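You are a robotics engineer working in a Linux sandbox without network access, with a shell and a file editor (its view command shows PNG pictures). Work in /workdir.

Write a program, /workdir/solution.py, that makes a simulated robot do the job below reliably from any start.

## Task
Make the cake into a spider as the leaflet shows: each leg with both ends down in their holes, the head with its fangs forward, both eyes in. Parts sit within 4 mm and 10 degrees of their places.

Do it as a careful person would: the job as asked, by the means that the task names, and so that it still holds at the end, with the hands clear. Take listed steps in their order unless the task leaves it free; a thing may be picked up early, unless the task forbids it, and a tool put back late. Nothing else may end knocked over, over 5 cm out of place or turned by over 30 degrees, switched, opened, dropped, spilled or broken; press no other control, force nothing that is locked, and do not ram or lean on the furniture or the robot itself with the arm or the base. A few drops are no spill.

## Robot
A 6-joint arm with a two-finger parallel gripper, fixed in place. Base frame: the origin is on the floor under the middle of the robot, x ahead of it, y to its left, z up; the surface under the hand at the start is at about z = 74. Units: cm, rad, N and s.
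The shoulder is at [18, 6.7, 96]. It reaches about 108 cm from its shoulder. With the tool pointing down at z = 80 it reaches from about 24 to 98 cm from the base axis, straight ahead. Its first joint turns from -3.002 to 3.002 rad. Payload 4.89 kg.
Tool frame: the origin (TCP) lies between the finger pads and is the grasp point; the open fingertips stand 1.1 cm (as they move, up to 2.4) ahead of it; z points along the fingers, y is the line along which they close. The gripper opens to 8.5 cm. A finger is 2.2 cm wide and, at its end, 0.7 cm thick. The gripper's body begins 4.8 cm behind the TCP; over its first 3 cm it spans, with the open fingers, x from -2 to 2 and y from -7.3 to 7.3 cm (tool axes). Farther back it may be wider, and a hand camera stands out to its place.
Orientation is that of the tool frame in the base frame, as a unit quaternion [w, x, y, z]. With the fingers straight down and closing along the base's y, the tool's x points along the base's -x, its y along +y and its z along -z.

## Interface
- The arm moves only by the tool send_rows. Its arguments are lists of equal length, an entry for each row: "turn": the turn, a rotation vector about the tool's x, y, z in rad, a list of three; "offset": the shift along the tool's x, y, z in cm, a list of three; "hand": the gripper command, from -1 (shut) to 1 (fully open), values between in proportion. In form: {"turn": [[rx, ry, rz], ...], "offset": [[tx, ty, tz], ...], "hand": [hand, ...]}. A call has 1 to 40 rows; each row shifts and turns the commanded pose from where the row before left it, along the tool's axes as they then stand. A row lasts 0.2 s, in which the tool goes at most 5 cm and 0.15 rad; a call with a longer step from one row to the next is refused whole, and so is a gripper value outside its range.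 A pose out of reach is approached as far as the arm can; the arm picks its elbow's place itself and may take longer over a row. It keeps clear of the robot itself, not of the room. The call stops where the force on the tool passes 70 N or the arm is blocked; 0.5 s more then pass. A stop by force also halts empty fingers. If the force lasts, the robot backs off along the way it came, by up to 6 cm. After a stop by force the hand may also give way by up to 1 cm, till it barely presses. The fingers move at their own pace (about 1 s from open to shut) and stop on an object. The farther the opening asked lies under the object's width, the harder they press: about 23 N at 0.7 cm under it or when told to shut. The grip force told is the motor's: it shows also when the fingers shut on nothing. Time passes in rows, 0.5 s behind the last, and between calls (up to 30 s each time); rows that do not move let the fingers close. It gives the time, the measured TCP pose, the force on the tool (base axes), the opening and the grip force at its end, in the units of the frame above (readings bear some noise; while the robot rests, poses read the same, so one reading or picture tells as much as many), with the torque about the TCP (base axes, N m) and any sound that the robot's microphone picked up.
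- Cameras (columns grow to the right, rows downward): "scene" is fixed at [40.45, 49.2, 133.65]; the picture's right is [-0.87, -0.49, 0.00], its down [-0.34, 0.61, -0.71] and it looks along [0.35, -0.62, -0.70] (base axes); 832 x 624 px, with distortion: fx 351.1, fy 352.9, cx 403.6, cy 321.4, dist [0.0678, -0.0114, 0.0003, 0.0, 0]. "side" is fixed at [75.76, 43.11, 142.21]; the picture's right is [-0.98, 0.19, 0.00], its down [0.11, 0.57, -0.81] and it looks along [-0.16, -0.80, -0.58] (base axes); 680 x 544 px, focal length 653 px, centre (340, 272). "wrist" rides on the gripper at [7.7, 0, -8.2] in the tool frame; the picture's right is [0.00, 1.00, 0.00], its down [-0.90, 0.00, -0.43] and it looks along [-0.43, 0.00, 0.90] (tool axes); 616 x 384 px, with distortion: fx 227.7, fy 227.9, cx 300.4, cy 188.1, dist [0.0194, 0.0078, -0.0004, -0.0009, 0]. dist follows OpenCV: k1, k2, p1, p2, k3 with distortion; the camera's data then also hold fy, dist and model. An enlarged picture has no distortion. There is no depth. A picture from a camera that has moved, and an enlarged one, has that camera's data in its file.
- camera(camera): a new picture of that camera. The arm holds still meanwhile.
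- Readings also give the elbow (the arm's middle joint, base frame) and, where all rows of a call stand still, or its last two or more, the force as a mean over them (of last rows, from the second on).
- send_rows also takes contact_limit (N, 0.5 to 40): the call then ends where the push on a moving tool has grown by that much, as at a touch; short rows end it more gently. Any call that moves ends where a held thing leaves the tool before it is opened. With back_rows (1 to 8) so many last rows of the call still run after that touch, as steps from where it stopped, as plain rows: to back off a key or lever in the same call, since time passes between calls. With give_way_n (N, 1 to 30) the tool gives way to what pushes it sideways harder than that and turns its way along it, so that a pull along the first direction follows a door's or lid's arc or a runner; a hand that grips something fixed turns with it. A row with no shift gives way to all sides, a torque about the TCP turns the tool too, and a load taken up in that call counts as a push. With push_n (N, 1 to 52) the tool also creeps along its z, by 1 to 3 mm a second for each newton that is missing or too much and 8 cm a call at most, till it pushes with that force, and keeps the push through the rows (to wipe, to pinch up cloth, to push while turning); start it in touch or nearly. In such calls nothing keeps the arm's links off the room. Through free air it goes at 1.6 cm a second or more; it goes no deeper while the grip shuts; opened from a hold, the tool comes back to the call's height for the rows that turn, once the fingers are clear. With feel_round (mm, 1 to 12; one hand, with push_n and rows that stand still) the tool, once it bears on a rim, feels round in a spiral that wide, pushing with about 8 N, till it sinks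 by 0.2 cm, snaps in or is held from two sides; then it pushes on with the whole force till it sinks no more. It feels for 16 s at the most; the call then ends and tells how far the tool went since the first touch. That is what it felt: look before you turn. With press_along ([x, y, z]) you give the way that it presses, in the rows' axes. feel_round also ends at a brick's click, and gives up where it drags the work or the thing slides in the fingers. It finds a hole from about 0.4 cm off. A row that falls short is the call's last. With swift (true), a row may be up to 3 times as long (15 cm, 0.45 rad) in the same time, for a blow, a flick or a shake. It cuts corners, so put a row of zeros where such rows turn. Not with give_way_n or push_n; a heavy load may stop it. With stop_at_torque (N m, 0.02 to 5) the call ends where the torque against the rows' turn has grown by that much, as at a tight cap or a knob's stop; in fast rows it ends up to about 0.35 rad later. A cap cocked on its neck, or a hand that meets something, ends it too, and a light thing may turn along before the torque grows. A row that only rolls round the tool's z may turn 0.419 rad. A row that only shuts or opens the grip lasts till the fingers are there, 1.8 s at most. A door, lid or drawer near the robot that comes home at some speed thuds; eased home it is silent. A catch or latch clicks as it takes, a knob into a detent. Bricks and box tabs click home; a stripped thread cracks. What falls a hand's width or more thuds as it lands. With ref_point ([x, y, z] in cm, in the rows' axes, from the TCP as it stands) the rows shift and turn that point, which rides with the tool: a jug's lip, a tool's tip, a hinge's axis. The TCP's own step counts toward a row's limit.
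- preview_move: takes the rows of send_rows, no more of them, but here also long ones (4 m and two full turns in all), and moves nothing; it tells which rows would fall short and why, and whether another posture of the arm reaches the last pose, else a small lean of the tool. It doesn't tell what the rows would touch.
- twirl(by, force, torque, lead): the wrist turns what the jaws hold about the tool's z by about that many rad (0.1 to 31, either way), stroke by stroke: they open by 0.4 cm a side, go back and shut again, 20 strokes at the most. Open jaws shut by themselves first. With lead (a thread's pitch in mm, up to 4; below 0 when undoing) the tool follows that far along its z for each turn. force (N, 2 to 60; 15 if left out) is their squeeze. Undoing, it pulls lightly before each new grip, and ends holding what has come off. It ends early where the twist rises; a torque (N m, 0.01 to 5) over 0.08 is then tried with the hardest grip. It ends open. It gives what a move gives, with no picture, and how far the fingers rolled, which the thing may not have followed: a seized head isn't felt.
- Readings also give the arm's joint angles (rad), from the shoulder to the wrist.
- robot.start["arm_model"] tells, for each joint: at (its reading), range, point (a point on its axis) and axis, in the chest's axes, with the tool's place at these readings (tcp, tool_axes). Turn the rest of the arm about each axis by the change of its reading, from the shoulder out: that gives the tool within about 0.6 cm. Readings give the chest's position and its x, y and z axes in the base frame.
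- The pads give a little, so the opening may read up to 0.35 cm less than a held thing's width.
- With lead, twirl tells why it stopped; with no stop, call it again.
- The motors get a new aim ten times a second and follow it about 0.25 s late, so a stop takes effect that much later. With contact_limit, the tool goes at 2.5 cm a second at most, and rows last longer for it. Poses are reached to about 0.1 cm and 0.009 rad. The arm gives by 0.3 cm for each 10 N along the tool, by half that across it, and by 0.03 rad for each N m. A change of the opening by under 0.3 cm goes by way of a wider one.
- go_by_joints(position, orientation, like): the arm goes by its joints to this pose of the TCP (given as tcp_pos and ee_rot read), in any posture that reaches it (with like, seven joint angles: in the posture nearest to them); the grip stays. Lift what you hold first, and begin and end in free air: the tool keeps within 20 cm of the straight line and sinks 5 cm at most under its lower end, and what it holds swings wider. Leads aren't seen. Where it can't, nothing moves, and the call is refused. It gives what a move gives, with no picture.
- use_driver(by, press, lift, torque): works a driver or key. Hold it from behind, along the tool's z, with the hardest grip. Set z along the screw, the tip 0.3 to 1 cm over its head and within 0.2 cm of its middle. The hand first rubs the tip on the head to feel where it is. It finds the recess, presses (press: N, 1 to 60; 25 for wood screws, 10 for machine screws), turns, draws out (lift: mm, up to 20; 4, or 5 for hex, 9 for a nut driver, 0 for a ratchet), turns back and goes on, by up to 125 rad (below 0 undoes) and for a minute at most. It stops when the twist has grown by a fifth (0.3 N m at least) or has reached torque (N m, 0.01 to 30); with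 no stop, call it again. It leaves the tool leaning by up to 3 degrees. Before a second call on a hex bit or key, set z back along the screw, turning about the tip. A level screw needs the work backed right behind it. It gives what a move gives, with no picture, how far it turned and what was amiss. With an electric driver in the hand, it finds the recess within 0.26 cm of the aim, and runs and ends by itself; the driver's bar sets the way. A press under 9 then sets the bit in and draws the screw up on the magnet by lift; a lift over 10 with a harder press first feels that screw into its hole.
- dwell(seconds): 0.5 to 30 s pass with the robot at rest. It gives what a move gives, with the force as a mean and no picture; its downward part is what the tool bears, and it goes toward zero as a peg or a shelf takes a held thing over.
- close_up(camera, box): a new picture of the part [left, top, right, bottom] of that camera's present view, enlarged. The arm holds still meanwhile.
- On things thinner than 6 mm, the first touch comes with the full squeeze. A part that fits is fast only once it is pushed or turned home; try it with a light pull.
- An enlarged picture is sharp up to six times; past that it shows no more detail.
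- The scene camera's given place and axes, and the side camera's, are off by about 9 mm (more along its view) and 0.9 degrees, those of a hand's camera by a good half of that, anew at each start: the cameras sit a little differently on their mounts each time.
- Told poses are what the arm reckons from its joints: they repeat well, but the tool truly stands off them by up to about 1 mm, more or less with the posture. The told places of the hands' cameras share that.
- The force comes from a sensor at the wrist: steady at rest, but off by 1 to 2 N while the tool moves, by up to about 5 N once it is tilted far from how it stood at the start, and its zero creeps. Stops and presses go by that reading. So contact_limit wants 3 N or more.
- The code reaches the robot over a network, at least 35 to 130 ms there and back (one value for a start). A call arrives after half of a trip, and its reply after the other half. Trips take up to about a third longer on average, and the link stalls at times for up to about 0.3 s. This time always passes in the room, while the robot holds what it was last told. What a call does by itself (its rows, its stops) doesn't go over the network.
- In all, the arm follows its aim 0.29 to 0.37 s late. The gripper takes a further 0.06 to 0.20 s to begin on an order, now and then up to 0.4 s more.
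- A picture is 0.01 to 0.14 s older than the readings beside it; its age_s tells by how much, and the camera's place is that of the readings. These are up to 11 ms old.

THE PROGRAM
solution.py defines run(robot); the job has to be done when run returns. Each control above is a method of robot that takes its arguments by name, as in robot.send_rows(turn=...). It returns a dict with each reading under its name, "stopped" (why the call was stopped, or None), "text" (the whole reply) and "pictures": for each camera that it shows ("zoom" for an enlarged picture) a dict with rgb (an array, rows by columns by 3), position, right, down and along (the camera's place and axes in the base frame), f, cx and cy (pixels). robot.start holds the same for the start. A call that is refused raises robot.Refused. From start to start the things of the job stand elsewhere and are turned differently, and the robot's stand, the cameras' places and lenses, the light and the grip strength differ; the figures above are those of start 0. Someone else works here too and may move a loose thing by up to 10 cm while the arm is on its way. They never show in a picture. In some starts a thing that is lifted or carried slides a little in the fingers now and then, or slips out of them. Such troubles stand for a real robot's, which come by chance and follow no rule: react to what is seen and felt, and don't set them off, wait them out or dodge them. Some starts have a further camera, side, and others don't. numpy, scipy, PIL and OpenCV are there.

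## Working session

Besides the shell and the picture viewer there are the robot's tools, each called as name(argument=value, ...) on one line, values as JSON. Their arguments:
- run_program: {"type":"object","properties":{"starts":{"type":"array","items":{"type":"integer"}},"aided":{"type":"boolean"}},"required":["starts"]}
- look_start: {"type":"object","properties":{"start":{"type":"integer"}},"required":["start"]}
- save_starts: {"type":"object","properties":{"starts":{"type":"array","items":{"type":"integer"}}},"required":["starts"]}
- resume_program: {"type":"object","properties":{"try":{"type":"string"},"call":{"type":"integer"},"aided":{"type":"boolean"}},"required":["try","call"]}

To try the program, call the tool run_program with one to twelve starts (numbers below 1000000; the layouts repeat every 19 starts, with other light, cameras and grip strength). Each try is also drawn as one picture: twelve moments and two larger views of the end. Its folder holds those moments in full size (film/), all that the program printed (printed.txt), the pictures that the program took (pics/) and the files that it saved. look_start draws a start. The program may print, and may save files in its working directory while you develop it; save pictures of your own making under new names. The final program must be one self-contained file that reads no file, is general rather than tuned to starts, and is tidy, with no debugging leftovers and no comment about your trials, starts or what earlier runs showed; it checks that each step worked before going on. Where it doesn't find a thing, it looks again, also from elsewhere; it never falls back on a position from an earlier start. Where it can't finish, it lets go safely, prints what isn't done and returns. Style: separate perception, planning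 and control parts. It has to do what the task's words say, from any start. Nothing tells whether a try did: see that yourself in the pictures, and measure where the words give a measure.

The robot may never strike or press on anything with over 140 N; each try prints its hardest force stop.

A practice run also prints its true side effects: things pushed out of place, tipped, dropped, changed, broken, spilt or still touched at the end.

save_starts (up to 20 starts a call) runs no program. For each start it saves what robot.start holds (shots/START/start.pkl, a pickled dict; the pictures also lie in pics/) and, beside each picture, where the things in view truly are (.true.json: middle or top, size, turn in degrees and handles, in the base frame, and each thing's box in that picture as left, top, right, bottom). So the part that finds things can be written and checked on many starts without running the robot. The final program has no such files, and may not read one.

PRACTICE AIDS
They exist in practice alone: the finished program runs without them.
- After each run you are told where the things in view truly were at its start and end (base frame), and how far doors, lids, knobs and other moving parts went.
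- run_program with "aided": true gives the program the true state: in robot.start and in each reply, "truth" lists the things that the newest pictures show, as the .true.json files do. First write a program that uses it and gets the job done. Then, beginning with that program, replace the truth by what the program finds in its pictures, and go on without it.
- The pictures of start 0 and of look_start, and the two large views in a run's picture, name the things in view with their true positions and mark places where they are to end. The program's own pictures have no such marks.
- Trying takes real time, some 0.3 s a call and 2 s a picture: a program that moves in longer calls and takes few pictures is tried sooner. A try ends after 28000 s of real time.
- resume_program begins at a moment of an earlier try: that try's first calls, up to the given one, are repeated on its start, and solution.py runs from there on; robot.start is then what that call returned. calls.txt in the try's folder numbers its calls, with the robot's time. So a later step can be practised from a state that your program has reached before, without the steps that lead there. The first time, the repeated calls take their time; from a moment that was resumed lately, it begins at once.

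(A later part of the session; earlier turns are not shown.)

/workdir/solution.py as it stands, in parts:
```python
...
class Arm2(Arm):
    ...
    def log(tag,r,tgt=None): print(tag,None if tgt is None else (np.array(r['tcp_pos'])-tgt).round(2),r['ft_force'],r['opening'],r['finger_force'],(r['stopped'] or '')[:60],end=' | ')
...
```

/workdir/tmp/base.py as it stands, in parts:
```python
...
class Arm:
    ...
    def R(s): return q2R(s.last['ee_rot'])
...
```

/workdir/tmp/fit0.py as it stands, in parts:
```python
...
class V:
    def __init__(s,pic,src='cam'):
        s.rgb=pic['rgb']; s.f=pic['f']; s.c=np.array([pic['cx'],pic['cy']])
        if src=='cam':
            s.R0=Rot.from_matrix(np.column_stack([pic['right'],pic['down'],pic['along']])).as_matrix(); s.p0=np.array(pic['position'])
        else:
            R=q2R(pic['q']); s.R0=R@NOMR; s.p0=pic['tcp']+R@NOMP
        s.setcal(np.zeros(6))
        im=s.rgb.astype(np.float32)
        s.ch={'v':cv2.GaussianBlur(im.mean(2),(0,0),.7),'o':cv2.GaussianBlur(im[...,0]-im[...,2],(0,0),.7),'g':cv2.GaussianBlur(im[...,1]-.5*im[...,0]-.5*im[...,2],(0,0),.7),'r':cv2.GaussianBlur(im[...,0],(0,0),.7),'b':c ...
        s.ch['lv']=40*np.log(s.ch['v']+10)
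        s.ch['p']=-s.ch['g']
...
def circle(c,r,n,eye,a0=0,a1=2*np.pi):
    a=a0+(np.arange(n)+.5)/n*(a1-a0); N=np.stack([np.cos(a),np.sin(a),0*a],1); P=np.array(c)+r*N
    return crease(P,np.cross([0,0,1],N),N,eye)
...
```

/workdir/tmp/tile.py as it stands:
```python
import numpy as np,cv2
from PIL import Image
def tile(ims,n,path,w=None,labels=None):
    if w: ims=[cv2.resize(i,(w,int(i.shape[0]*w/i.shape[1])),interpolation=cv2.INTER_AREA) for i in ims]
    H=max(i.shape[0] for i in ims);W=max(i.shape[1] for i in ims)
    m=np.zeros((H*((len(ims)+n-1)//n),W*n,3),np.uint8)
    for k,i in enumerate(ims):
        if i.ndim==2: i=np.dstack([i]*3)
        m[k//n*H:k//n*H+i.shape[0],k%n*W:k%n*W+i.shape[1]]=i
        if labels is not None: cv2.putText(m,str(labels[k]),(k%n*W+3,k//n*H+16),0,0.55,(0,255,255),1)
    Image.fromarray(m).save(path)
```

View /workdir/tmp/a.png

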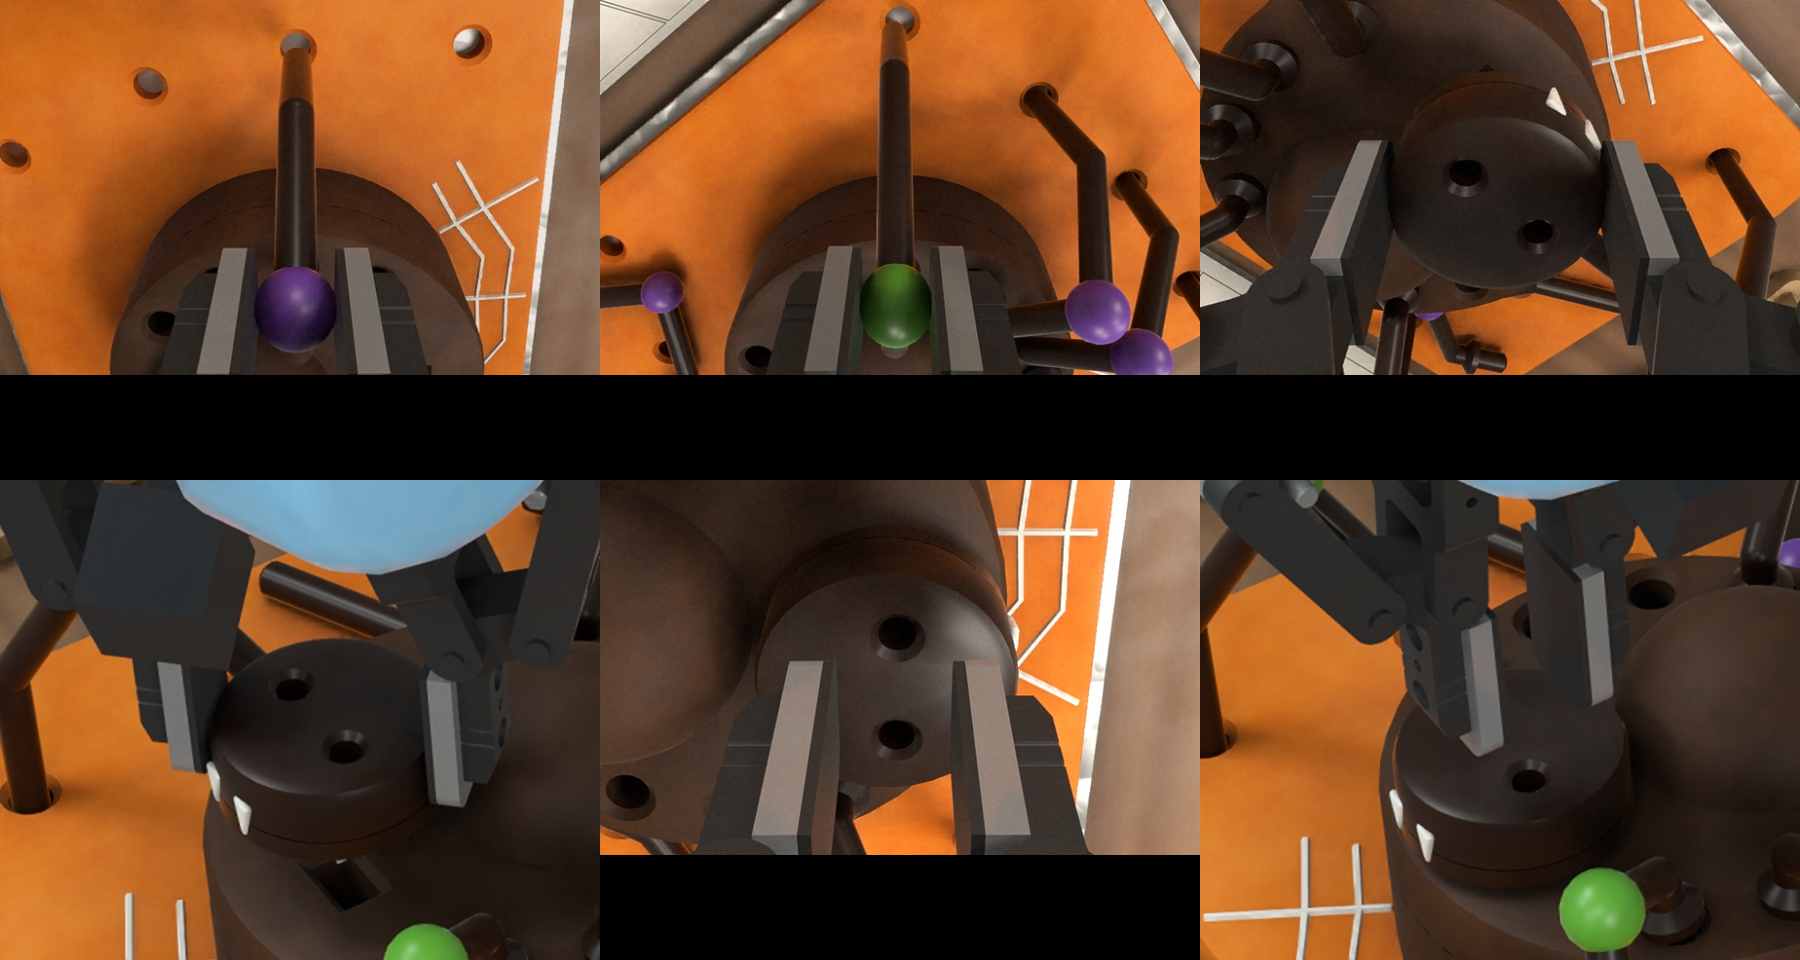

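```bash
mkdir -p /workdir/src /workdir/dev; cd /workdir/src
cat > 00_geometry.py <<'E'
"""Makes the cake into the spider of the leaflet: eight legs, a head, two eyes.

Lengths are in cm, angles in rad, forces in N. The parts of this file are
geometry, the shapes of the things, perception, planning, control and the job.
"""
from collections import namedtuple
from itertools import combinations, product

import cv2
import numpy as np
from scipy.ndimage import gaussian_filter1d
from scipy.spatial.transform import Rotation

# =============================================================================
# Geometry
# =============================================================================

X, Y, Z = np.eye(3)


def norm(v):
    return np.linalg.norm(v, axis=-1)


def unit(v):
    return v / np.maximum(norm(v), 1e-9)[..., None]


def turn(rotation_vector):
    return Rotation.from_rotvec(rotation_vector).as_matrix()


def turn_vector(matrix):
    return Rotation.from_matrix(matrix).as_rotvec()


def bearing(angle):
    """Level unit vector(s) with this heading."""
    return np.stack([np.cos(angle), np.sin(angle), np.zeros_like(angle)], axis=-1)


def axes_round(z, x=(0.31, 0.93, 0.17)):
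    """Rotation matrix with this z axis and its x axis as near as can be to x."""
    z = unit(np.asarray(z, float))
    y = unit(np.cross(z, x))
    return np.column_stack([np.cross(y, z), y, z])


def angle_between(a, b):
    return np.arccos(np.clip(np.dot(unit(a), unit(b)), -1, 1))


class Pose:
    """A position p and a rotation R. `a @ b` chains poses or maps points."""

    def __init__(self, p=(0, 0, 0), R=np.eye(3)):
        self.p = np.array(p, float)
        self.R = np.array(R, float)

    @staticmethod
    def upright(p, heading):
        return Pose(p, turn(heading * Z))

    def __matmul__(self, other):
        if isinstance(other, Pose):
            return Pose(self @ other.p, self.R @ other.R)
        return np.asarray(other, float) @ self.R.T + self.p

    def inverse(self):
        return Pose(-self.p @ self.R, self.R.T)

    def shifted(self, shift):
        return Pose(self.p + shift, self.R)

    def nudged(self, step):
        """The pose after a shift and a turn (six numbers) in its own axes."""
        return self @ Pose(step[:3], turn(step[3:]))

    def step_to(self, other):
        """The six numbers that nudge this pose onto the other."""
        change = self.inverse() @ other
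        return np.concatenate([change.p, turn_vector(change.R)])

    @property
    def heading(self):
        return np.arctan2(self.R[1, 0], self.R[0, 0])

    @property
    def tilt(self):
        return angle_between(self.R[:, 2], Z)


# A box of these half sizes, grown by `radius` sideways and by `fillet` all round.
Solid = namedtuple("Solid", "pose half radius fillet", defaults=(0.0, 0.0))


def box(low, high):
    low, high = np.array(low, float), np.array(high, float)
    return Solid(Pose((low + high) / 2), np.abs(high - low) / 2)


def cylinder(radius, bottom, top):
    return Solid(Pose((bottom + top) / 2 * Z), (top - bottom) / 2 * Z, radius)


def ball(centre, radius):
    return Solid(Pose(centre), np.zeros(3), 0.0, radius)


def rod(a, b, radius):
    return Solid(Pose((a + b) / 2, axes_round(b - a)), norm(b - a) / 2 * Z, 0.0, radius)


def moved(pose, solids):
    return [solid._replace(pose=pose @ solid.pose) for solid in solids]


class Space:
    """Tells how far points are from a set of solids."""

    def __init__(self, solids):
        solids = list(solids) or [ball(-1e4 * Z, 0.0)]
        self.axes = np.hstack([s.pose.R for s in solids])
        self.origins = np.hstack([s.pose.p @ s.pose.R for s in solids])
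        self.half = np.array([s.half for s in solids])
        self.radius = np.array([s.radius for s in solids])
        self.fillet = np.array([s.fillet for s in solids])

    def distance(self, points):
        local = (points @ self.axes - self.origins).reshape(len(points), len(self.half), 3)
        out = np.abs(local) - self.half
        across = np.hypot(np.maximum(out[..., 0], 0), np.maximum(out[..., 1], 0))
        across += np.minimum(np.maximum(out[..., 0], out[..., 1]), 0) - self.radius
        apart = np.hypot(np.maximum(across, 0), np.maximum(out[..., 2], 0))
        return (apart + np.minimum(np.maximum(across, out[..., 2]), 0) - self.fillet).min(axis=1)

    def hides(self, points, eye):
        """Which of the points lie behind a solid, seen from the eye."""
        ways, ranges = unit(eye - points), norm(eye - points)
        gone = np.full(len(points), 0.5)
        hidden = np.zeros(len(points), bool)
        for _ in range(20):
            going = np.flatnonzero(~hidden & (gone < np.minimum(ranges, 20)))
            if not len(going):
                break
            free = self.distance(points[going] + gone[going, None] * ways[going])
            hidden[going] = free < 0
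            gone[going] += np.maximum(free, 0.3)
        return hidden

E
cat > 10_shapes.py <<'E'

# =============================================================================
# Shapes: what the things measure, and how they look to a camera at `eye`
# =============================================================================

TABLE_HEIGHT = 74.0

# Edge points with outward normals, the colour that falls off along the normals,
# and the widest search in which the edge is not mistaken for a neighbour.
Edge = namedtuple("Edge", "points normals colour reach", defaults=(np.inf,))


def spaced(count):
    return (np.arange(count) + 0.5) / count


def crease(points, tangents, outward, eye):
    normals = unit(np.cross(points - eye, tangents))
    return points, normals * np.sign(np.sum(normals * outward, axis=1))[:, None]


def rim(centre, radius, count, eye):
    """A level circle."""
    outward = bearing(2 * np.pi * spaced(count))
    return crease(centre + radius * outward, np.cross(Z, outward), outward, eye)


def oblong(centre, half_x, half_y, corner, gap, eye):
    """The straight stretches of a level rectangle, a point every `gap`."""
    points, outward = [], []
    for out, near, far in ((X, half_x, half_y), (-X, half_x, half_y),
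                           (Y, half_y, half_x), (-Y, half_y, half_x)):
        steps = (2 * spaced(int(2 * (far - corner) / gap) + 1) - 1) * (far - corner)
        points += [centre + near * out + step * np.cross(Z, out) for step in steps]
        outward += [out] * len(steps)
    return crease(np.array(points), np.cross(Z, outward), np.array(outward), eye)


def far_side(points, normals, centre, eye):
    """Those points of a solid's top edge that stand out against the background."""
    keep = np.sum((normals * (eye - points))[:, :2], axis=1) < 0
    return points[keep], normals[keep]


def rod_sides(a, b, radius, count, eye):
    along = unit(b - a)
    toward = eye - a - along * np.dot(eye - a, along)
    sine = min(radius / norm(toward), 1.0)
    side = np.sqrt(1 - sine ** 2) * np.cross(along, unit(toward))
    normals = np.repeat([sine * unit(toward) + side, sine * unit(toward) - side], count, axis=0)
    return a + np.tile(spaced(count), 2)[:, None] * (b - a) + radius * normals, normals


def ball_outline(centre, radius, count, eye):
    sine = radius / norm(eye - centre)
    normals = np.sqrt(1 - sine ** 2) * bearing(2 * np.pi * spaced(count)) + sine * Z
    normals = normals @ axes_round(eye - centre).T
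    return centre + radius * normals, normals


def lathe_outline(profile, count, eye):
    """The outline of a convex body turned about z from (radius, height) pairs."""
    body = np.vstack([r * bearing(2 * np.pi * spaced(72)) + z * Z for r, z in profile])
    axes = axes_round(-eye)
    seen = (body - eye) @ axes
    flat = seen / seen[:, 2:]
    hull = cv2.convexHull(np.float32(100 * flat[:, :2]), returnPoints=False).ravel()
    corners = body[np.append(hull, hull[0])]
    lengths = np.append(0, np.cumsum(norm(np.diff(flat[np.append(hull, hull[0])], axis=0))))
    at = spaced(count) * lengths[-1]
    points = np.column_stack([np.interp(at, lengths, column) for column in corners.T])
    tangents = np.diff(corners, axis=0)[np.searchsorted(lengths, at) - 1]
    return crease(points, tangents, points - unit(eye) * (points @ unit(eye))[:, None], eye)


class BoardShape:
    """The cake on its board. Origin: the middle of the cake's top; x points forward."""
    name = "cake board"
    height = 6.2
    slab_middle = np.array([-1.2, 0.0, -4.7])
    slab_half = (10.945, 14.945)
    slot = np.array([4.0, 0.0, 0.0])
    hip_radius = 5.3
    leg_headings = {"short leg": np.radians([114, 86, -114, -86]),
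                    "long leg": np.radians([142, 58, -142, -58])}
    solids = [cylinder(6.5, -4.4, 0.0), ball((-2.2, 0, -0.5), 3.1),
              Solid(Pose((-1.2, 0, -5.4)), np.array([8.0, 12.0, 0.8]), 3.0)]

    def edges(self, eye):
        slab = oblong(self.slab_middle, *self.slab_half, 3.0, 1.0, eye)
        edges = [Edge(*far_side(*slab, self.slab_middle, eye), "orange"),
                 Edge(*far_side(*rim(-0.25 * Z, 6.53, 80, eye), 0, eye), "dark"),
                 Edge(*oblong(self.slot - 0.2 * Z, 0.45, 0.72, 0.15, 0.2, eye), "dark", 0.3)]
        for leg in (SHORT_LEG, LONG_LEG):
            for out in bearing(self.leg_headings[leg.name]):
                hip, foot = self.hip_radius * out, (self.hip_radius + leg.span) * out
                edges += [Edge(*rim(hip - 0.2 * Z, 0.497, 10, eye), "dark", 0.3),
                          Edge(*rim(foot - 4.65 * Z, 0.483, 10, eye), "dull", 0.5)]
        return edges


class LegShape:
    """An arch from hip to foot. Origin: the knee ball; x points to the foot's side."""
    radius = 0.85
    thickness = 0.41

    def __init__(self, name, colour, span, knee_out, knee_up):
        self.name, self.colour, self.span = name, colour, span
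        self.hip = np.array([-knee_out, 0.0, -knee_up])
        self.elbow = self.hip + 1.2 * Z
        self.ankle = self.hip + span * X - 0.75 * Z
        self.foot = self.hip + span * X - 5.4 * Z
        self.tips = np.array([self.hip - 1.1 * Z, self.foot])
        self.bones = [(self.tips[0] + 0.4 * Z, self.elbow), (self.elbow, 0 * Z),
                      (0 * Z, self.ankle), (self.ankle, self.foot + 0.4 * Z)]
        self.solids = [ball(0 * Z, self.radius), *(rod(a, b, self.thickness) for a, b in self.bones),
                       *moved(Pose(self.hip), [cylinder(0.75, 0.0, 0.3)])]

    def edges(self, eye):
        def sides(a, b, skip_a, skip_b, count):
            way = unit(b - a)
            return Edge(*rod_sides(a + skip_a * way, b - skip_b * way, self.thickness, count, eye), "dark")
        return [Edge(*ball_outline(0 * Z, self.radius, 28, eye), self.colour),
                sides(self.elbow, 0 * Z, 0.3, 1.0, 10),
                sides(0 * Z, self.ankle, 1.0, 0.2, 14),
                sides(self.ankle, self.foot, 0.2, 1.2, 10)]


BOARD = BoardShape()
SHORT_LEG = LegShape("short leg", "purple", 5.65, 3.15, 3.43)
LONG_LEG = LegShape("long leg", "green", 7.25, 4.05, 4.53)


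def fingertip(opening):
    """How far the fingertips stand ahead of the TCP."""
    return np.sqrt(5.75 ** 2 - (opening / 2 - 0.55) ** 2) - 3.3


def finger_boxes(opening):
    """The fingers and their linkage, in the tool frame."""
    tip, half = fingertip(opening), opening / 2
    span = max(half + 3.2, 6.4)
    boxes = [box((-2, -span, -9.5), (2, span, tip - 6))]
    for near, far, thick, wide in ((0, 0.6, 0.9, 1.1), (0.6, 3.6, 1.45, 1.1), (3.6, 6, 3.2, 1.95)):
        boxes += [box((-wide, side * half, tip - far), (wide, side * (half + thick), tip - near))
                  for side in (1, -1)]
    return boxes


HAND_BOXES = [box((-3.8, -3.8, -20), (3.8, 3.8, -6.5)), box((3.8, -1.4, -11.5), (10, 1.4, -7.4)),
              box((-6, -1.5, -13), (-3.8, 1.5, -7.5))]

E
cat > 20_view.py <<'E'

# =============================================================================
# Perception: pictures, and fitting shapes to them
# =============================================================================

# Colours as weights of red, green and blue.
COLOURS = {"dark": (-1, 0, 0), "white": (0, 0, 1), "orange": (1, 0, -1), "dull": (-1, 0, 1),
           "green": (-0.5, 1, -0.5), "purple": (0.2, -1, 0.8)}


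class Thing:
    """A shape at a pose."""

    def __init__(self, shape, pose):
        self.shape, self.pose = shape, pose

    @property
    def solids(self):
        return moved(self.pose, self.shape.solids)


class Mount:
    """How a camera truly sits, against where it is said to be."""

    def __init__(self):
        self.error = Pose()


class View:
    """A picture without distortion, with its camera's pose and the fingers masked."""

    def __init__(self, picture, mount, tool=None, opening=None):
        self.rgb, self.mount = picture["rgb"], mount
        self.size = np.array(self.rgb.shape[1::-1])
        self.focal = np.array([picture["f"], picture.get("fy", picture["f"])])
        self.centre = np.array([picture["cx"], picture["cy"]]) - 0.5
        axes = np.column_stack([picture[key] for key in ("right", "down", "along")])
        self.told = Pose(picture["position"], turn(turn_vector(axes)))
        self.layers = {}
        self.clear = np.ones(self.rgb.shape[:2], np.uint8)
        if "dist" in picture:
            lens = np.array([[self.focal[0], 0, self.centre[0]], [0, self.focal[1], self.centre[1]], Z])
            self.rgb = cv2.undistort(self.rgb, lens, np.array(picture["dist"]))
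            self.clear = cv2.undistort(255 * self.clear, lens, np.array(picture["dist"])) // 255
        if tool is not None:
            for part in moved(tool, finger_boxes(opening)):
                corners = self.project(part.pose @ (np.array(list(product((-1, 1), repeat=3))) * part.half))
                cv2.fillConvexPoly(self.clear, cv2.convexHull(np.int32(corners)), 0)

    @property
    def pose(self):
        return self.told @ self.mount.error

    def project(self, points):
        seen = self.pose.inverse() @ points
        return seen[..., :2] / np.maximum(seen[..., 2:], 0.1) * self.focal + self.centre

    def ray(self, pixel):
        return unit(self.pose.R @ np.append((pixel - self.centre) / self.focal, 1))

    def scale(self, point):
        """Pixels per cm at this point."""
        return self.focal[0] / max((self.pose.inverse() @ point)[2], 0.1)

    def layer(self, colour):
        if colour not in self.layers:
            self.layers[colour] = cv2.GaussianBlur(self.rgb @ np.float32(COLOURS[colour]), (0, 0), 0.8)
        return self.layers[colour]

    def shows(self, points):
        return look_up(self.clear, self.project(points)) > 0


def look_up(image, pixels):
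    """The image's values at these pixel positions, 0 outside it."""
    grid = np.float32(pixels).reshape(-1, pixels.shape[-2] if pixels.ndim > 2 else 1, 2)
    return cv2.remap(image, grid, None, cv2.INTER_LINEAR).reshape(pixels.shape[:-1] + image.shape[2:])


def edge_offsets(view, edge, reach):
    """How far along its normal each point has the picture's edge; nan where it has none."""
    start = view.project(edge.points)
    stride = (view.project(edge.points + 0.01 * edge.normals) - start) / 0.01
    step = max(0.6 / norm(stride).mean(), reach / 14)
    count = max(int(reach / step), 3)
    shifts = np.arange(-count - 3, count + 4) * step
    pixels = np.clip(start[:, None] + shifts[:, None] * stride[:, None], 0, view.size - 1)
    falls = -4 * gaussian_filter1d(look_up(view.layer(edge.colour), pixels), 1.3, axis=1, order=1)
    falls[look_up(view.clear, pixels) == 0] = 0
    before, here, after = falls[:, 2:-4], falls[:, 3:-3], falls[:, 4:-2]
    nearness = np.exp(-np.linspace(-1, 1, 2 * count + 1) ** 2)
    strength = np.where((here >= before) & (here > after) & (here > 4), here * nearness, 0)
    best = np.arange(len(start)), strength.argmax(axis=1)
    bend = np.minimum(before[best] - 2 * here[best] + after[best], -1e-6)
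    offsets = shifts[best[1] + 3] + 0.5 * step * (before[best] - after[best]) / bend
    return np.where(strength[best] > 0, offsets, np.nan)


def measure_edges(thing, view, reach, blockers):
    """Points, normals and offsets of those edges of the thing that the view should show."""
    pose, eye = thing.pose, view.pose.p
    edges = [edge._replace(points=pose @ edge.points, normals=edge.normals @ pose.R.T)
             for edge in thing.shape.edges(pose.inverse() @ eye) if reach <= edge.reach]
    points, normals = np.vstack([e.points for e in edges]), np.vstack([e.normals for e in edges])
    colours = np.concatenate([[e.colour] * len(e.points) for e in edges])
    shown = view.shows(points)
    shown[shown] = ~Space([*thing.solids, *blockers]).hides((points + 0.1 * normals)[shown], eye)
    offsets = np.full(len(points), np.nan)
    for colour in set(colours[shown]):
        group = shown & (colours == colour)
        offsets[group] = edge_offsets(view, Edge(points[group], normals[group], colour), reach)
    return points[shown], normals[shown], offsets[shown]


def leverage(pose, points, normals):
    """How far each of the six nudges of a pose moves the points along their normals."""
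    return np.hstack([normals @ pose.R, np.cross(points - pose.p, normals) @ pose.R])


def fit(thing, views, spread, reaches, blockers=(), mount_spread=None):
    """Moves the thing till its edges lie on those of the pictures.

    `spread` says how far the six numbers of its pose may be off, `reaches` how far
    each round searches. With `mount_spread`, the camera's mount is corrected too.
    Gives the share of the edge points that were found where they belong.
    """
    mount, guess = views[0].mount, thing.pose
    stiffness = np.concatenate([spread, [1e-6] * 6 if mount_spread is None else mount_spread]) ** -2.0
    for reach in reaches:
        rows, offsets = [], []
        for view in views:
            points, normals, found = measure_edges(thing, view, reach, blockers)
            rows.append(np.hstack([leverage(thing.pose, points, normals), -leverage(view.pose, points, normals)]))
            offsets.append(found)
        rows, offsets = np.vstack(rows), np.concatenate(offsets)
        expected, found = len(offsets), ~np.isnan(offsets)
        rows, offsets = rows[found], offsets[found]
        astray = np.concatenate([guess.step_to(thing.pose), np.zeros(6)])
        step = np.zeros(12)
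        for width in reach * np.array([0.6, 0.4, 0.3, 0.2, 0.2, 0.2]):
            weights = 1 / (1 + ((rows @ step - offsets) / width) ** 2) / max(reach / 3, 0.08) ** 2
            step = np.linalg.solve((rows.T * weights) @ rows + np.diag(stiffness),
                                   (rows.T * weights) @ offsets - stiffness * astray)
        thing.pose = thing.pose.nudged(step[:6])
        mount.error = mount.error.nudged(step[6:])
    tolerance = 0.05 + 0.6 / np.mean([view.scale(thing.pose.p) for view in views])
    return np.sum(np.abs(rows @ step - offsets) < tolerance) / max(expected, 20)


def level(shift, heading):
    """The spread of a thing that stands upright at a known height."""
    return np.array([shift, shift, 0.02, 0.001, 0.001, heading])


def from_above(view, image, middle, half, cell):
    """The image as it falls on a level square round `middle`; rows run along y."""
    steps = np.arange(-half, half + cell / 2, cell)
    grid = middle + steps[None, :, None] * X + steps[:, None, None] * Y
    return look_up(image * view.clear, view.project(grid)), grid


def match_oblong(chart, grid, half_x, half_y, margin):
    """Pose and score of the rectangle that best has high values inside and low ones round it."""
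    cell = grid[0, 1, 0] - grid[0, 0, 0]
    steps = cell * np.arange(-(count := int((np.hypot(half_x, half_y) + margin) / cell)), count + 1)
    plane = steps[None, :, None] * X + steps[:, None, None] * Y
    best = (None, -np.inf)
    for heading in np.pi * spaced(45):
        out = (np.abs(plane @ turn(heading * Z))[..., :2] - (half_x, half_y)).max(axis=-1)
        inside, around = out < 0, (out >= 0) & (out < margin)
        stencil = np.float32(inside / inside.sum() - around / around.sum())
        scores = cv2.filter2D(chart, -1, stencil, borderType=cv2.BORDER_CONSTANT)
        if scores.max() > best[1]:
            best = (Pose.upright(grid[np.unravel_index(scores.argmax(), scores.shape)], heading), scores.max())
    return best


def spot_board(view, middle):
    """The board's rough pose, facing the robot, and how well the orange slab matches."""
    red, _, blue = np.float32(view.rgb).transpose(2, 0, 1)
    orange = np.clip(((red - blue) / (red + blue + 30) - 0.45) / 0.12, -1, 1)
    orange[red < 70] = 0
    slab_height = TABLE_HEIGHT + BOARD.height + BOARD.slab_middle[2]
    chart, grid = from_above(view, orange, np.append(middle[:2], slab_height), 60, 0.6)
    slab, score = match_oblong(chart, grid, *BOARD.slab_half, 2.5)
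    if slab.R[:, 0] @ slab.p > 0:
        slab = slab @ Pose.upright(0 * Z, np.pi)
    return slab @ Pose(-BOARD.slab_middle), score

E
cat > ../dev/lib.py <<'E'
import sys,glob,pickle,json,time,os
sys.path.insert(0,'/workdir/tmp')
from tile import tile
def load_src(names=None):
    return ''.join(open(f).read() for f in sorted(glob.glob('/workdir/src/*.py')))
exec(compile(load_src(),'/workdir/tmp/_src.py','exec'))
open('/workdir/tmp/_src.py','w').write(load_src())
np.set_printoptions(suppress=True,linewidth=200,precision=3)
def tool_of(r):
    q=r['ee_rot']; return Pose(r['tcp_pos'],Rotation.from_quat([*q[1:],q[0]]).as_matrix())
def truths(s):
    out=[]
    for f in sorted(glob.glob(f'/workdir/shots/{s}/pics/*.true.json')):
        d=json.load(open(f)); d=d if isinstance(d,list) else d.get('things',d)
        for t in d:
            if not any(o['name']==t['name'] and o['centre']==t['centre'] for o in out): out.append(t)
    return out
def draw(view,things,k=2,reach=.2,blockers=()):
    im=cv2.resize(view.rgb,None,fx=k,fy=k,interpolation=cv2.INTER_CUBIC)
    for t in things:
        P,N,o=measure_edges(t,view,reach,blockers)
        for q,d in zip(view.project(P),o):
            c=(255,0,0) if np.isnan(d) else (0,255,255) if abs(d)<.05+.6/view.scale(t.pose.p) else (255,0,255)
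            cv2.circle(im,tuple(np.round(((q+.5)*k-.5)*8).astype(int)),10,c,-1,cv2.LINE_AA,3)
    return im
E
cd /workdir; cat > dev/t_board.py <<'E'
exec(open('/workdir/dev/lib.py').read())
for s in range(19):
    st=pickle.load(open(f'shots/{s}/start.pkl','rb')); B=[t for t in truths(s) if t['name']=='cake board'][0]
    tool=tool_of(st); out=[]
    for k,p in st['pictures'].items():
        v=View(p,Mount(),*( (tool,st['opening']) if k=='wrist' else ()))
        t=time.time(); pose,sc=spot_board(v,np.array([60,tool.p[1],0]))
        out.append(f"{k} {sc:.2f} {np.linalg.norm((pose@BOARD.slab_middle)[:2]-B['centre'][:2]):.1f} {np.degrees(pose.heading):.0f}")
    print(s,out,round(time.time()-t,2))
E
python dev/t_board.py
```

```text
0 ['scene 1.12 2.7 134', 'wrist 1.16 0.4 134', 'side 1.21 2.2 134'] 0.1
1 ['scene 1.34 0.3 134', 'wrist 1.17 0.5 134', 'side 1.17 1.0 134'] 0.1
2 ['scene 1.31 1.7 138', 'wrist 0.79 0.3 134', 'side 1.23 0.4 134'] 0.09
3 ['scene 1.35 3.1 134', 'wrist 1.05 0.3 134', 'side 1.16 0.3 134'] 0.09
4 ['scene 1.17 2.2 134', 'wrist 1.21 0.5 138', 'side 1.37 0.4 134'] 0.09Traceback (most recent call last):
  File "/workdir/dev/t_board.py", line 3, in <module>
    st=pickle.load(open(f'shots/{s}/start.pkl','rb')); B=[t for t in truths(s) if t['name']=='cake board'][0]
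                                                         ~~~~~~~~~~~~~~~~~~~~~~~~~~~~~~~~~~~~~~~~~~~~~~~~~^^^
IndexError: list index out of range
```

```bash
cd /workdir; sed -i "s/B=\[t for t in truths(s) if t\['name'\]=='cake board'\]\[0\]/B=([t for t in truths(s) if t['name']=='cake board']+[dict(centre=[0,0,0])])[0]/" dev/t_board.py; python dev/t_board.py; grep -h "cake board" tmp/all.txt | awk '{print $3,$4}' | sort | uniq -c; grep "^==" tmp/all.txt | cut -c1-30
```

```text
0 ['scene 1.12 2.7 134', 'wrist 1.16 0.4 134', 'side 1.21 2.2 134'] 0.09
1 ['scene 1.34 0.3 134', 'wrist 1.17 0.5 134', 'side 1.17 1.0 134'] 0.09
2 ['scene 1.31 1.7 138', 'wrist 0.79 0.3 134', 'side 1.23 0.4 134'] 0.09
3 ['scene 1.35 3.1 134', 'wrist 1.05 0.3 134', 'side 1.16 0.3 134'] 0.09
4 ['scene 1.17 2.2 134', 'wrist 1.21 0.5 138', 'side 1.37 0.4 134'] 0.09
5 ['scene 1.03 74.7 134', 'wrist 1.01 74.0 134', 'side 1.20 74.3 134'] 0.09
6 ['scene 0.92 2.4 134', 'wrist 1.00 0.3 138', 'side 1.35 0.9 134'] 0.09
7 ['scene 1.09 1.3 134', 'wrist 1.11 0.6 134', 'side 1.27 2.4 134'] 0.09
8 ['scene 1.24 3.3 134', 'wrist 0.93 0.6 138', 'side 1.21 0.8 134'] 0.09
9 ['scene 1.28 2.7 134', 'wrist 1.44 0.7 134', 'side 1.29 1.5 134'] 0.09
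10 ['scene 0.91 6.7 -142', 'wrist 0.78 1.7 134', 'side 0.92 1.7 134'] 0.09
11 ['scene 1.06 70.5 134', 'wrist 0.85 70.6 -134', 'side 1.25 71.7 134'] 0.09
12 ['scene 0.98 6.8 -142', 'wrist 1.45 0.8 134', 'side 1.30 1.3 134'] 0.09
13 ['scene 1.38 69.9 134', 'wrist 0.64 68.6 134', 'side 1.23 69.7 134'] 0.09
14 ['scene 1.19 57.5 134', 'wrist 0.81 60.0 134', 'side 1.11 61.4 134'] 0.09
15 ['scene 1.41 1.4 134', 'wrist 1.33 0.4 134', 'side 1.24 0.9 134'] 0.09
16 ['scene 1.31 1.0 138', 'wrist 1.32 0.5 134', 'side 1.03 0.9 134'] 0.09
17 ['scene 1.13 0.4 134', 'wrist 0.99 0.7 138', 'side 1.35 1.7 134'] 0.09
18 ['scene 1.07 2.2 134', 'wrist 1.34 0.4 134', 'side 1.29 0.4 134'] 0.09
      1 [50.4, -40.4,
      1 [57.4, -47.5,
      2 [61.0, -22.7,
      2 [61.0, -29.8,
      3 [61.0, -36.9,
      1 [61.0, -44.0,
      1 [64.5, -26.3,
      2 [64.5, -33.3,
      1 [64.5, -40.4,
      1 [68.0, -36.9,
== 0 [40.82, -34.72, 102.39] [
== 1 [39.86, -20.33, 104.5] [-
== 2 [55.34, 8.73, 99.32] [0.0
== 3 [60.18, -12.1, 99.6] [0.0
== 4 [55.66, -6.67, 108.42] [0
== 5 [11.65, -46.29, 109.73] [
== 6 [60.56, -14.33, 102.95] [
== 7 [35.2, -49.21, 105.46] [0
== 8 [49.17, -15.31, 102.9] [0
== 9 [45.71, -20.24, 105.06] [
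== 10 [34.15, -36.75, 108.58] 
== 11 [56.02, 1.65, 105.21] [0
== 12 [51.33, -36.3, 102.66] [
== 13 [4.29, -50.32, 100.22] [
== 14 [56.06, -3.39, 109.45] [
== 15 [50.17, -36.54, 104.81] 
== 16 [50.19, -24.09, 100.82] 
== 17 [43.08, -17.02, 100.88] 
== 18 [47.89, -30.66, 104.2] [
```

```bash
cd /workdir; python - <<'E'
import pickle
for s in range(0,19,2):
    st=pickle.load(open(f'shots/{s}/start.pkl','rb')); w=st['pictures']['wrist']; print(s,w['rgb'].shape,w['f'],w['cx'],w['cy'],w['dist'],st['arm_model']['range'][0])
E
cd src; python - <<'E'
import re
s=open('00_geometry.py').read()
s=s.replace('''    return Rotation.from_rotvec(rotation_vector).as_matrix()''','''    return cv2.Rodrigues(np.array(rotation_vector, float))[0]''')
s=s.replace('''    return Rotation.from_matrix(matrix).as_rotvec()''','''    return cv2.Rodrigues(np.array(matrix, float))[0].ravel()''')
open('00_geometry.py','w').write(s)
E
cat > 40_kinematics.py <<'E'

# =============================================================================
# Planning: reach, clearance, routes, viewpoints and grasps
# =============================================================================

class Kinematics:
    """The arm's joints, from the model given at the start."""
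    LEAST_ELBOW_BEND = 0.4

    def __init__(self, start):
        model = start["arm_model"]
        chest = Pose(start["chest position"], np.transpose(start["chest axes"]))
        self.used = norm(np.array(model["axis"])) > 0.5
        self.home = np.array(model["at"])[self.used]
        self.points = chest @ np.array(model["point"])[self.used]
        self.axes = unit(np.array(model["axis"])[self.used]) @ chest.R.T
        self.tool = chest @ Pose(model["tcp"], turn(turn_vector(np.transpose(model["tool_axes"]))))
        self.low, self.high = np.array(model["range"])[self.used].T + [[0.04], [-0.04]]
        self.low[2] = self.LEAST_ELBOW_BEND
        self.low[4] = 0.3

    def forward(self, joints):
        """The tool's pose, and a point and the direction of each joint's axis."""
        motion, points, axes = Pose(), [], []
        for point, axis, change in zip(self.points, self.axes, joints - self.home):
            points.append(motion @ point)
            axes.append(motion.R @ axis)
            rotation = turn(change * axis)
            motion = motion @ Pose(point - rotation @ point, rotation)
        return motion @ self.tool, np.array(points), np.array(axes)

    def solve(self, goal, seed=None):
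        """Joint angles for this tool pose in the arm's usual posture, or None."""
        joints = (self.home if seed is None else seed).copy()
        for _ in range(25):
            tool, points, axes = self.forward(joints)
            error = np.append(goal.p - tool.p, 30 * turn_vector(goal.R @ tool.R.T))
            if norm(error) < 0.005:
                joints[5] = (joints[5] + np.pi) % (2 * np.pi) - np.pi
                return joints if np.all((self.low < joints) & (joints < self.high)) else None
            effect = np.hstack([np.cross(axes, tool.p - points), 30 * axes])
            step = np.linalg.solve(effect @ effect.T + np.eye(6), effect @ error)
            joints += step / max(1, np.abs(step[:5]).max() / 0.5)
            joints[2] = max(joints[2], self.LEAST_ELBOW_BEND / 2)
        return None

    def within_reach(self, pose):
        """The pose, drawn toward the robot and turned as little as needed to be reached."""
        inward = -unit(pose.p * (1, 1, 0))
        for pull, spin in product(np.arange(0, 40, 1.5), (0, 0.3)):
            nearer = pose.shifted(pull * inward).nudged([0, 0, 0, 0, 0, spin])
            if self.solve(nearer) is not None:
                return nearer
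        return None

    def between(self, start, goal, shares):
        """Poses along the straight line, turning the way that the wrist can."""
        if norm(start.step_to(goal)[3:]) > 0.05:
            first, last = self.solve(start), self.solve(goal)
            if first is not None and last is not None:
                return [Pose(start.p + s * (goal.p - start.p), self.forward(first + s * (last - first))[0].R)
                        for s in shares]
        return [start.nudged(s * start.step_to(goal)) for s in shares]


def tool_down(heading, lean=0.0):
    """Fingers down and the camera toward `heading`; with lean, the wrist tips that way too."""
    return axes_round(-Z, bearing(heading)) @ turn(-lean * Y)


def viewpoint(camera, target, heading, slant, distance, lean=0.0):
    """The tool pose that puts the hand camera `slant` off the vertical over the target."""
    eye = target + distance * (np.sin(slant) * bearing(heading) + np.cos(slant) * Z)
    rotation = tool_down(heading, lean)
    return Pose(eye - rotation @ camera.p, rotation)

E
cat > 60_control.py <<'E'

# =============================================================================
# Control
# =============================================================================

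class Arm:
    """Moves the tool and the fingers, and keeps the latest readings."""
    WIDEST = 8.52

    def __init__(self, robot):
        self.robot = robot
        self.kinematics = Kinematics(robot.start)
        self.asked = self.WIDEST
        self.read(robot.start)

    def read(self, reply):
        w, x, y, z = reply["ee_rot"]
        self.tool = Pose(reply["tcp_pos"], Rotation.from_quat([x, y, z, w]).as_matrix())
        self.opening, self.squeeze = reply["opening"], reply["finger_force"]
        self.stopped = reply["stopped"]

    def send(self, steps, **options):
        """Sends rows of six numbers; False if the robot stopped before their end."""
        hand = float(np.clip(2 * self.asked / self.WIDEST - 1, -1, 1))
        for first in range(0, len(steps), 40):
            rows = np.array(steps[first:first + 40], float)
            self.read(self.robot.send_rows(offset=rows[:, :3].tolist(), turn=rows[:, 3:].tolist(),
                                           hand=[hand] * len(rows), **options))
            if self.stopped:
                return False
        return True

    def rows(self, start, goal, stride):
        """Rows that ease in and out along the straight line."""
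        fine = [start, *self.kinematics.between(start, goal, np.arange(1, 9) / 8)]
        steps = np.array([a.step_to(b) for a, b in zip(fine, fine[1:])])
        count = int(12 * max(norm(steps[:, :3]).max() / stride, norm(steps[:, 3:]).max() / 0.14)) + 1
        shares = np.arange(1, count + 1) / count
        poses = [start, *self.kinematics.between(start, goal, shares ** 2 * (3 - 2 * shares))]
        return [a.step_to(b) for a, b in zip(poses, poses[1:])]

    def move(self, *goals, stride=4.5, **options):
        """Goes through the poses and comes to rest; False if it was stopped."""
        steps = [step for start, goal in zip((self.tool, *goals), goals)
                 for step in self.rows(start, goal, stride)]
        return self.send(steps + [np.zeros(6)] * 2, **options)


class HandCamera:
    """Takes enlarged pictures with the camera on the gripper."""

    def __init__(self, robot, arm):
        self.robot, self.arm = robot, arm
        self.mount = Mount()
        self.first = View(robot.start["pictures"]["wrist"], self.mount, arm.tool, arm.opening)
        self.place = arm.tool.inverse() @ self.first.told

    def look(self, target, radius):
        """A view of what lies within `radius` of the target."""
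        lens = self.first
        seen = (self.arm.tool @ self.place).inverse() @ target
        depth = max(seen[2], 1.0)
        share = np.clip(2 * radius * lens.focal[1] / depth / lens.size[1] * norm(seen) / depth, 1 / 6, 1)
        middle = seen[:2] / depth * lens.focal + lens.centre
        corner = np.clip(middle - share * lens.size / 2, 0, (1 - share) * lens.size)
        frame = [int(edge) for edge in (*corner, *(corner + share * lens.size))]
        picture = self.robot.close_up(camera="wrist", box=frame)["pictures"]["zoom"]
        return View(picture, self.mount, self.arm.tool, self.arm.opening)

E
cat > ../dev/gather.py <<'E'

import pickle,time
def run(robot):
    arm=Arm(robot); cam=HandCamera(robot,arm); K=arm.kinematics
    T=list(robot.start['truth']); log=[]
    def addtruth(r):
        for t in r.get('truth',[]):
            if not any(o['name']==t['name'] and norm(np.array(o['centre'])-t['centre'])<.5 for o in T): T.append(t)
    orig=robot.close_up
    class Rb:
        def close_up(s,**k):
            r=orig(**k); addtruth(r); log.append(dict(pic=r['pictures']['zoom'],tool=(arm.tool.p,arm.tool.R),opening=arm.opening,tag=tag[0])); return r
    cam.robot=Rb(); tag=['']
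    views=[cam.first]+[View(p,Mount()) for k,p in robot.start['pictures'].items() if k!='wrist']
    pose,sc=max((spot_board(v,np.array([60,arm.tool.p[1],0])) for v in views),key=lambda a:a[1])
    def go(p):
        p=K.within_reach(p); top=max(arm.tool.p[2],p.p[2],97)
        way=[K.within_reach(q.shifted((top-q.p[2])*Z)) for q in (arm.tool,p) if q.p[2]<96.9]
        if not arm.move(*way,p): print('stopped',arm.stopped)
        print(tag[0],arm.tool.step_to(p).round(3),arm.tool.p.round(1))
    tag[0]='board'
    for i,(h,s,d,l) in enumerate([(0,10,33,0),(90,20,24,0),(135,10,23,0),(30,45,27,25),(-90,20,24,0),(-45,45,27,25)]):
        go(viewpoint(cam.place,pose.p,pose.heading+np.radians(h),np.radians(s),d,np.radians(l)))
        v=cam.look(pose.p-4*Z,22 if i==0 else 12)
        if i==0: pose,sc=spot_board(v,pose.p); print(sc)
    tag[0]='survey'
    for f,l in [(12,-38),(12,-20),(12,20),(12,42),(-6,42),(-4,24)]:
        go(viewpoint(cam.place,pose@np.array([f,l,0]),pose.heading,0,31))
        cam.look(pose@np.array([f-12,l,-4]),21)
    for t in [t for t in T if 'head' in t['name'] or 'sugar' in t['name']]:
        tag[0]=t['name']+str(t['centre']); c=np.array(t['centre'])
        for h in (0,110,-110):
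            go(viewpoint(cam.place,c,pose.heading+np.radians(h),np.radians(22),27))
            cam.look(c,7)
    legs=[t for t in T if 'chocolate leg' in t['name']]
    for t in (legs[0],legs[-1]):
        L=LONG_LEG if 'long' in t['name'] else SHORT_LEG; y=np.radians(t['yaw']); tag[0]=t['name']+str(t['centre'])
        k=np.array(t['centre'])*[1,1,0]+(-L.hip[0]-L.span/2)*bearing(y)+(80.2-L.hip[2])*Z
        arm.asked=3.4; go(Pose(k+8*Z,tool_down(y))); cam.look(k-3*Z,6.5)
    pickle.dump(dict(log=log,truth=T),open('data.pkl','wb'))
E
cd /workdir; cat src/*.py dev/gather.py > solution.py; python -c "
exec(open('/workdir/dev/lib.py').read())
st=pickle.load(open('shots/3/start.pkl','rb')); K=Kinematics(st)
t=time.time()
for p in [(60,-30,100),(96.2,-14,86.2),(96.2,-14,88.5),(96.2,-14,95),(25,-65,78),(40,-75,100)]:
    for l in (0,.25):
        print(p,l,K.solve(Pose(p,tool_down(np.radians(117),l))))
print(time.time()-t, tool_down(0,.3))
"
```

```text
0 (384, 616, 3) 227.7 300.4 188.1 [ 0.0194  0.0078 -0.0004 -0.0009  0.    ] [-2.96706, 2.96706]
2 (384, 616, 3) 227.7 300.4 188.1 [ 0.0194  0.0078 -0.0004 -0.0009  0.    ] [-2.96706, 2.96706]
4 (384, 616, 3) 227.7 300.4 188.1 [ 0.0194  0.0078 -0.0004 -0.0009  0.    ] [-2.96706, 2.96706]
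6 (384, 616, 3) 227.7 300.4 188.1 [ 0.0194  0.0078 -0.0004 -0.0009  0.    ] [-2.96706, 2.96706]
8 (384, 616, 3) 227.7 300.4 188.1 [ 0.0194  0.0078 -0.0004 -0.0009  0.    ] [-2.96706, 2.96706]
10 (384, 616, 3) 227.7 300.4 188.1 [ 0.0194  0.0078 -0.0004 -0.0009  0.    ] [-2.96706, 2.96706]
12 (384, 616, 3) 227.7 300.4 188.1 [ 0.0194  0.0078 -0.0004 -0.0009  0.    ] [-2.96706, 2.96706]
14 (384, 616, 3) 227.7 300.4 188.1 [ 0.0194  0.0078 -0.0004 -0.0009  0.    ] [-2.96706, 2.96706]
16 (384, 616, 3) 227.7 300.4 188.1 [ 0.0194  0.0078 -0.0004 -0.0009  0.    ] [-2.96706, 2.96706]
18 (384, 616, 3) 227.7 300.4 188.1 [ 0.0194  0.0078 -0.0004 -0.0009  0.    ] [-2.96706, 2.96706]
(60, -30, 100) 0 [-0.726  0.312  1.575  1.888  1.571  0.374]
(60, -30, 100) 0.25 [-0.687  0.234  1.762  2.225  1.67   0.402]
(96.2, -14, 86.2) 0 None
(96.2, -14, 86.2) 0.25 [-0.252  1.125  0.609  1.9    1.757  0.832]
(96.2, -14, 88.5) 0 None
(96.2, -14, 88.5) 0.25 [-0.252  1.111  0.576  1.854  1.757  0.832]
(96.2, -14, 95) 0 None
(96.2, -14, 95) 0.25 [-0.252  1.099  0.435  1.701  1.757  0.832]
(25, -65, 78) 0 [-1.486  0.699  1.608  2.307  1.571 -0.386]
(25, -65, 78) 0.25 [-1.523  0.657  1.803  2.689  1.469 -0.412]
(40, -75, 100) 0 [-1.309  0.855  0.708  1.562  1.571 -0.209]
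(40, -75, 100) 0.25 [-1.326  0.69   1.079  2.013  1.515 -0.219]
0.021852970123291016 [[ 0.955  0.    -0.296]
 [ 0.    -1.     0.   ]
 [-0.296  0.    -0.955]]
```

run_program(starts=[0], aided=true)

```text
start 0: the program ran to its end; ended at 126 s after 49 calls; force stops 0; side effects: none; picture: runs/007_start0/film.png
truly, at the start (base frame, cm): long chocolate leg middle [88.9, -7.5, 80.2], turned 105.0 degrees; short chocolate leg middle [84.5, -9.5, 79.6], turned 105.0 degrees; long chocolate leg middle [79.7, -10.0, 80.2], turned 105.0 degrees; short chocolate leg middle [75.3, -12.1, 79.6], turned 105.0 degrees; long chocolate leg middle [53.1, -53.2, 80.2], turned 133.0 degrees; short chocolate leg middle [50.1, -57.1, 79.6], turned 133.0 degrees; long chocolate leg middle [46.0, -59.7, 80.2], turned 133.0 degrees; short chocolate leg middle [43.0, -63.5, 79.6], turned 133.0 degrees; chocolate spider head middle [46.2, -43.6, 75.8], turned 17.0 degrees; sugar eye middle [33.3, -68.4, 75.5], turned 3.0 degrees; sugar eye middle [25.5, -51.4, 75.5], turned 155.0 degrees; topper stand middle [38.1, -48.7, 75.1], turned -149.0 degrees; cake board middle [64.5, -33.3, 78.4], turned -135.0 degrees; drying block middle [47.5, -57.8, 77.1], turned -137.0 degrees
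truly, at the end (base frame, cm): long chocolate leg middle [88.9, -7.5, 80.2], turned 105.0 degrees; short chocolate leg middle [84.5, -9.5, 79.6], turned 105.0 degrees; long chocolate leg middle [79.7, -10.0, 80.2], turned 105.0 degrees; short chocolate leg middle [75.3, -12.1, 79.6], turned 105.0 degrees; long chocolate leg middle [53.1, -53.2, 80.2], turned 133.0 degrees; short chocolate leg middle [50.1, -57.1, 79.6], turned 133.0 degrees; long chocolate leg middle [46.0, -59.7, 80.2], turned 133.0 degrees; short chocolate leg middle [43.0, -63.5, 79.6], turned 133.0 degrees; chocolate spider head middle [46.2, -43.6, 75.8], turned 17.0 degrees; sugar eye middle [33.3, -68.4, 75.5], turned 3.0 degrees; sugar eye middle [25.5, -51.4, 75.5], turned 155.0 degrees; drying block middle [47.5, -57.8, 77.1], turned -137.0 degrees; topper stand middle [38.1, -48.7, 75.1], turned -149.0 degrees; cake board middle [64.5, -33.3, 78.4], turned -135.0 degrees; leaflet middle [81.0, -50.8, 87.3], turned -134.0 degrees
board [ 0.027  0.047 -0.008  0.006 -0.002 -0.   ] [ 63.5 -32.3 104.5]
1.3820744
board [-0.003  0.03   0.057 -0.003 -0.003  0.003] [ 63.3 -32.8  94.6]
board [-0.013 -0.042 -0.031  0.     0.003 -0.005] [ 63.7 -28.7  94.6]
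board [-0.007  0.023 -0.017 -0.003  0.002  0.003] [ 55.4 -30.   95.1]
board [-0.082  0.019 -0.003 -0.006 -0.     0.003] [ 64.2 -32.   94.5]
board [ 0.029  0.038 -0.045  0.    -0.    -0.004] [ 63.9 -23.8  95.1]
survey [-0.163 -0.044 -0.079 -0.     0.004 -0.   ] [ 88.   -2.7 102.9]
survey [ 0.075 -0.021  0.04  -0.005  0.004  0.002] [ 75.2 -15.4 103. ]
survey [ 0.031  0.    -0.09  -0.002 -0.004  0.002] [ 46.4 -43.2 102.9]
survey [ 0.012  0.002 -0.07   0.003 -0.003  0.002] [ 30.5 -58.4 102.9]
survey [-0.011 -0.015  0.    -0.002  0.001 -0.007] [ 43.  -71.4 103. ]
survey [-0.057  0.037  0.03   0.     0.     0.002] [ 54.5 -57.4 103. ]
chocolate spider head[46.2, -43.6, 75.8] [-0.014  0.032  0.016  0.002 -0.001  0.002] [ 44.5 -41.8  92.6]
chocolate spider head[46.2, -43.6, 75.8] [-0.023 -0.013  0.016  0.     0.     0.003] [ 45.1 -45.8  92.6]
chocolate spider head[46.2, -43.6, 75.8] [-0.081 -0.009  0.056  0.002  0.    -0.004] [ 48.5 -42.6  92.7]
sugar eye[33.3, -68.4, 75.5] [ 0.042 -0.039 -0.064 -0.002  0.001  0.004] [ 31.7 -66.6  92.3]
sugar eye[33.3, -68.4, 75.5] [ 0.031 -0.039 -0.004  0.002  0.004  0.   ] [ 32.2 -70.6  92.3]
sugar eye[33.3, -68.4, 75.5] [-0.061 -0.055 -0.054  0.002  0.    -0.002] [ 35.6 -67.4  92.3]
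sugar eye[25.5, -51.4, 75.5] [-0.021  0.011  0.036  0.006 -0.001 -0.003] [ 23.8 -49.6  92.4]
sugar eye[25.5, -51.4, 75.5] [ 0.035  0.037 -0.074  0.004 -0.002  0.   ] [ 24.4 -53.6  92.2]
sugar eye[25.5, -51.4, 75.5] [ 0.04  -0.01   0.036  0.004  0.001  0.002] [ 27.7 -50.4  92.4]
long chocolate leg[88.9, -7.5, 80.2] [-0.06  -0.006  0.06   0.003  0.    -0.001] [88.8 -7.  92.8]
short chocolate leg[43.0, -63.5, 79.6] [ 0.044  0.052  0.03   0.001 -0.003 -0.003] [ 42.8 -63.3  91.7]
```

```bash
cd /workdir; sed -i "/print(tag\[0\],arm.tool.step_to/d; s/; print(sc)//" dev/gather.py; cat src/*.py dev/gather.py > solution.py; python - <<'E'
exec(open('/workdir/dev/lib.py').read())
d=pickle.load(open('runs/007_start0/data.pkl','rb'))
tile([l['pic']['rgb'] for l in d['log']],5,'tmp/a.png',400)
E
```

```text
(no output)
```

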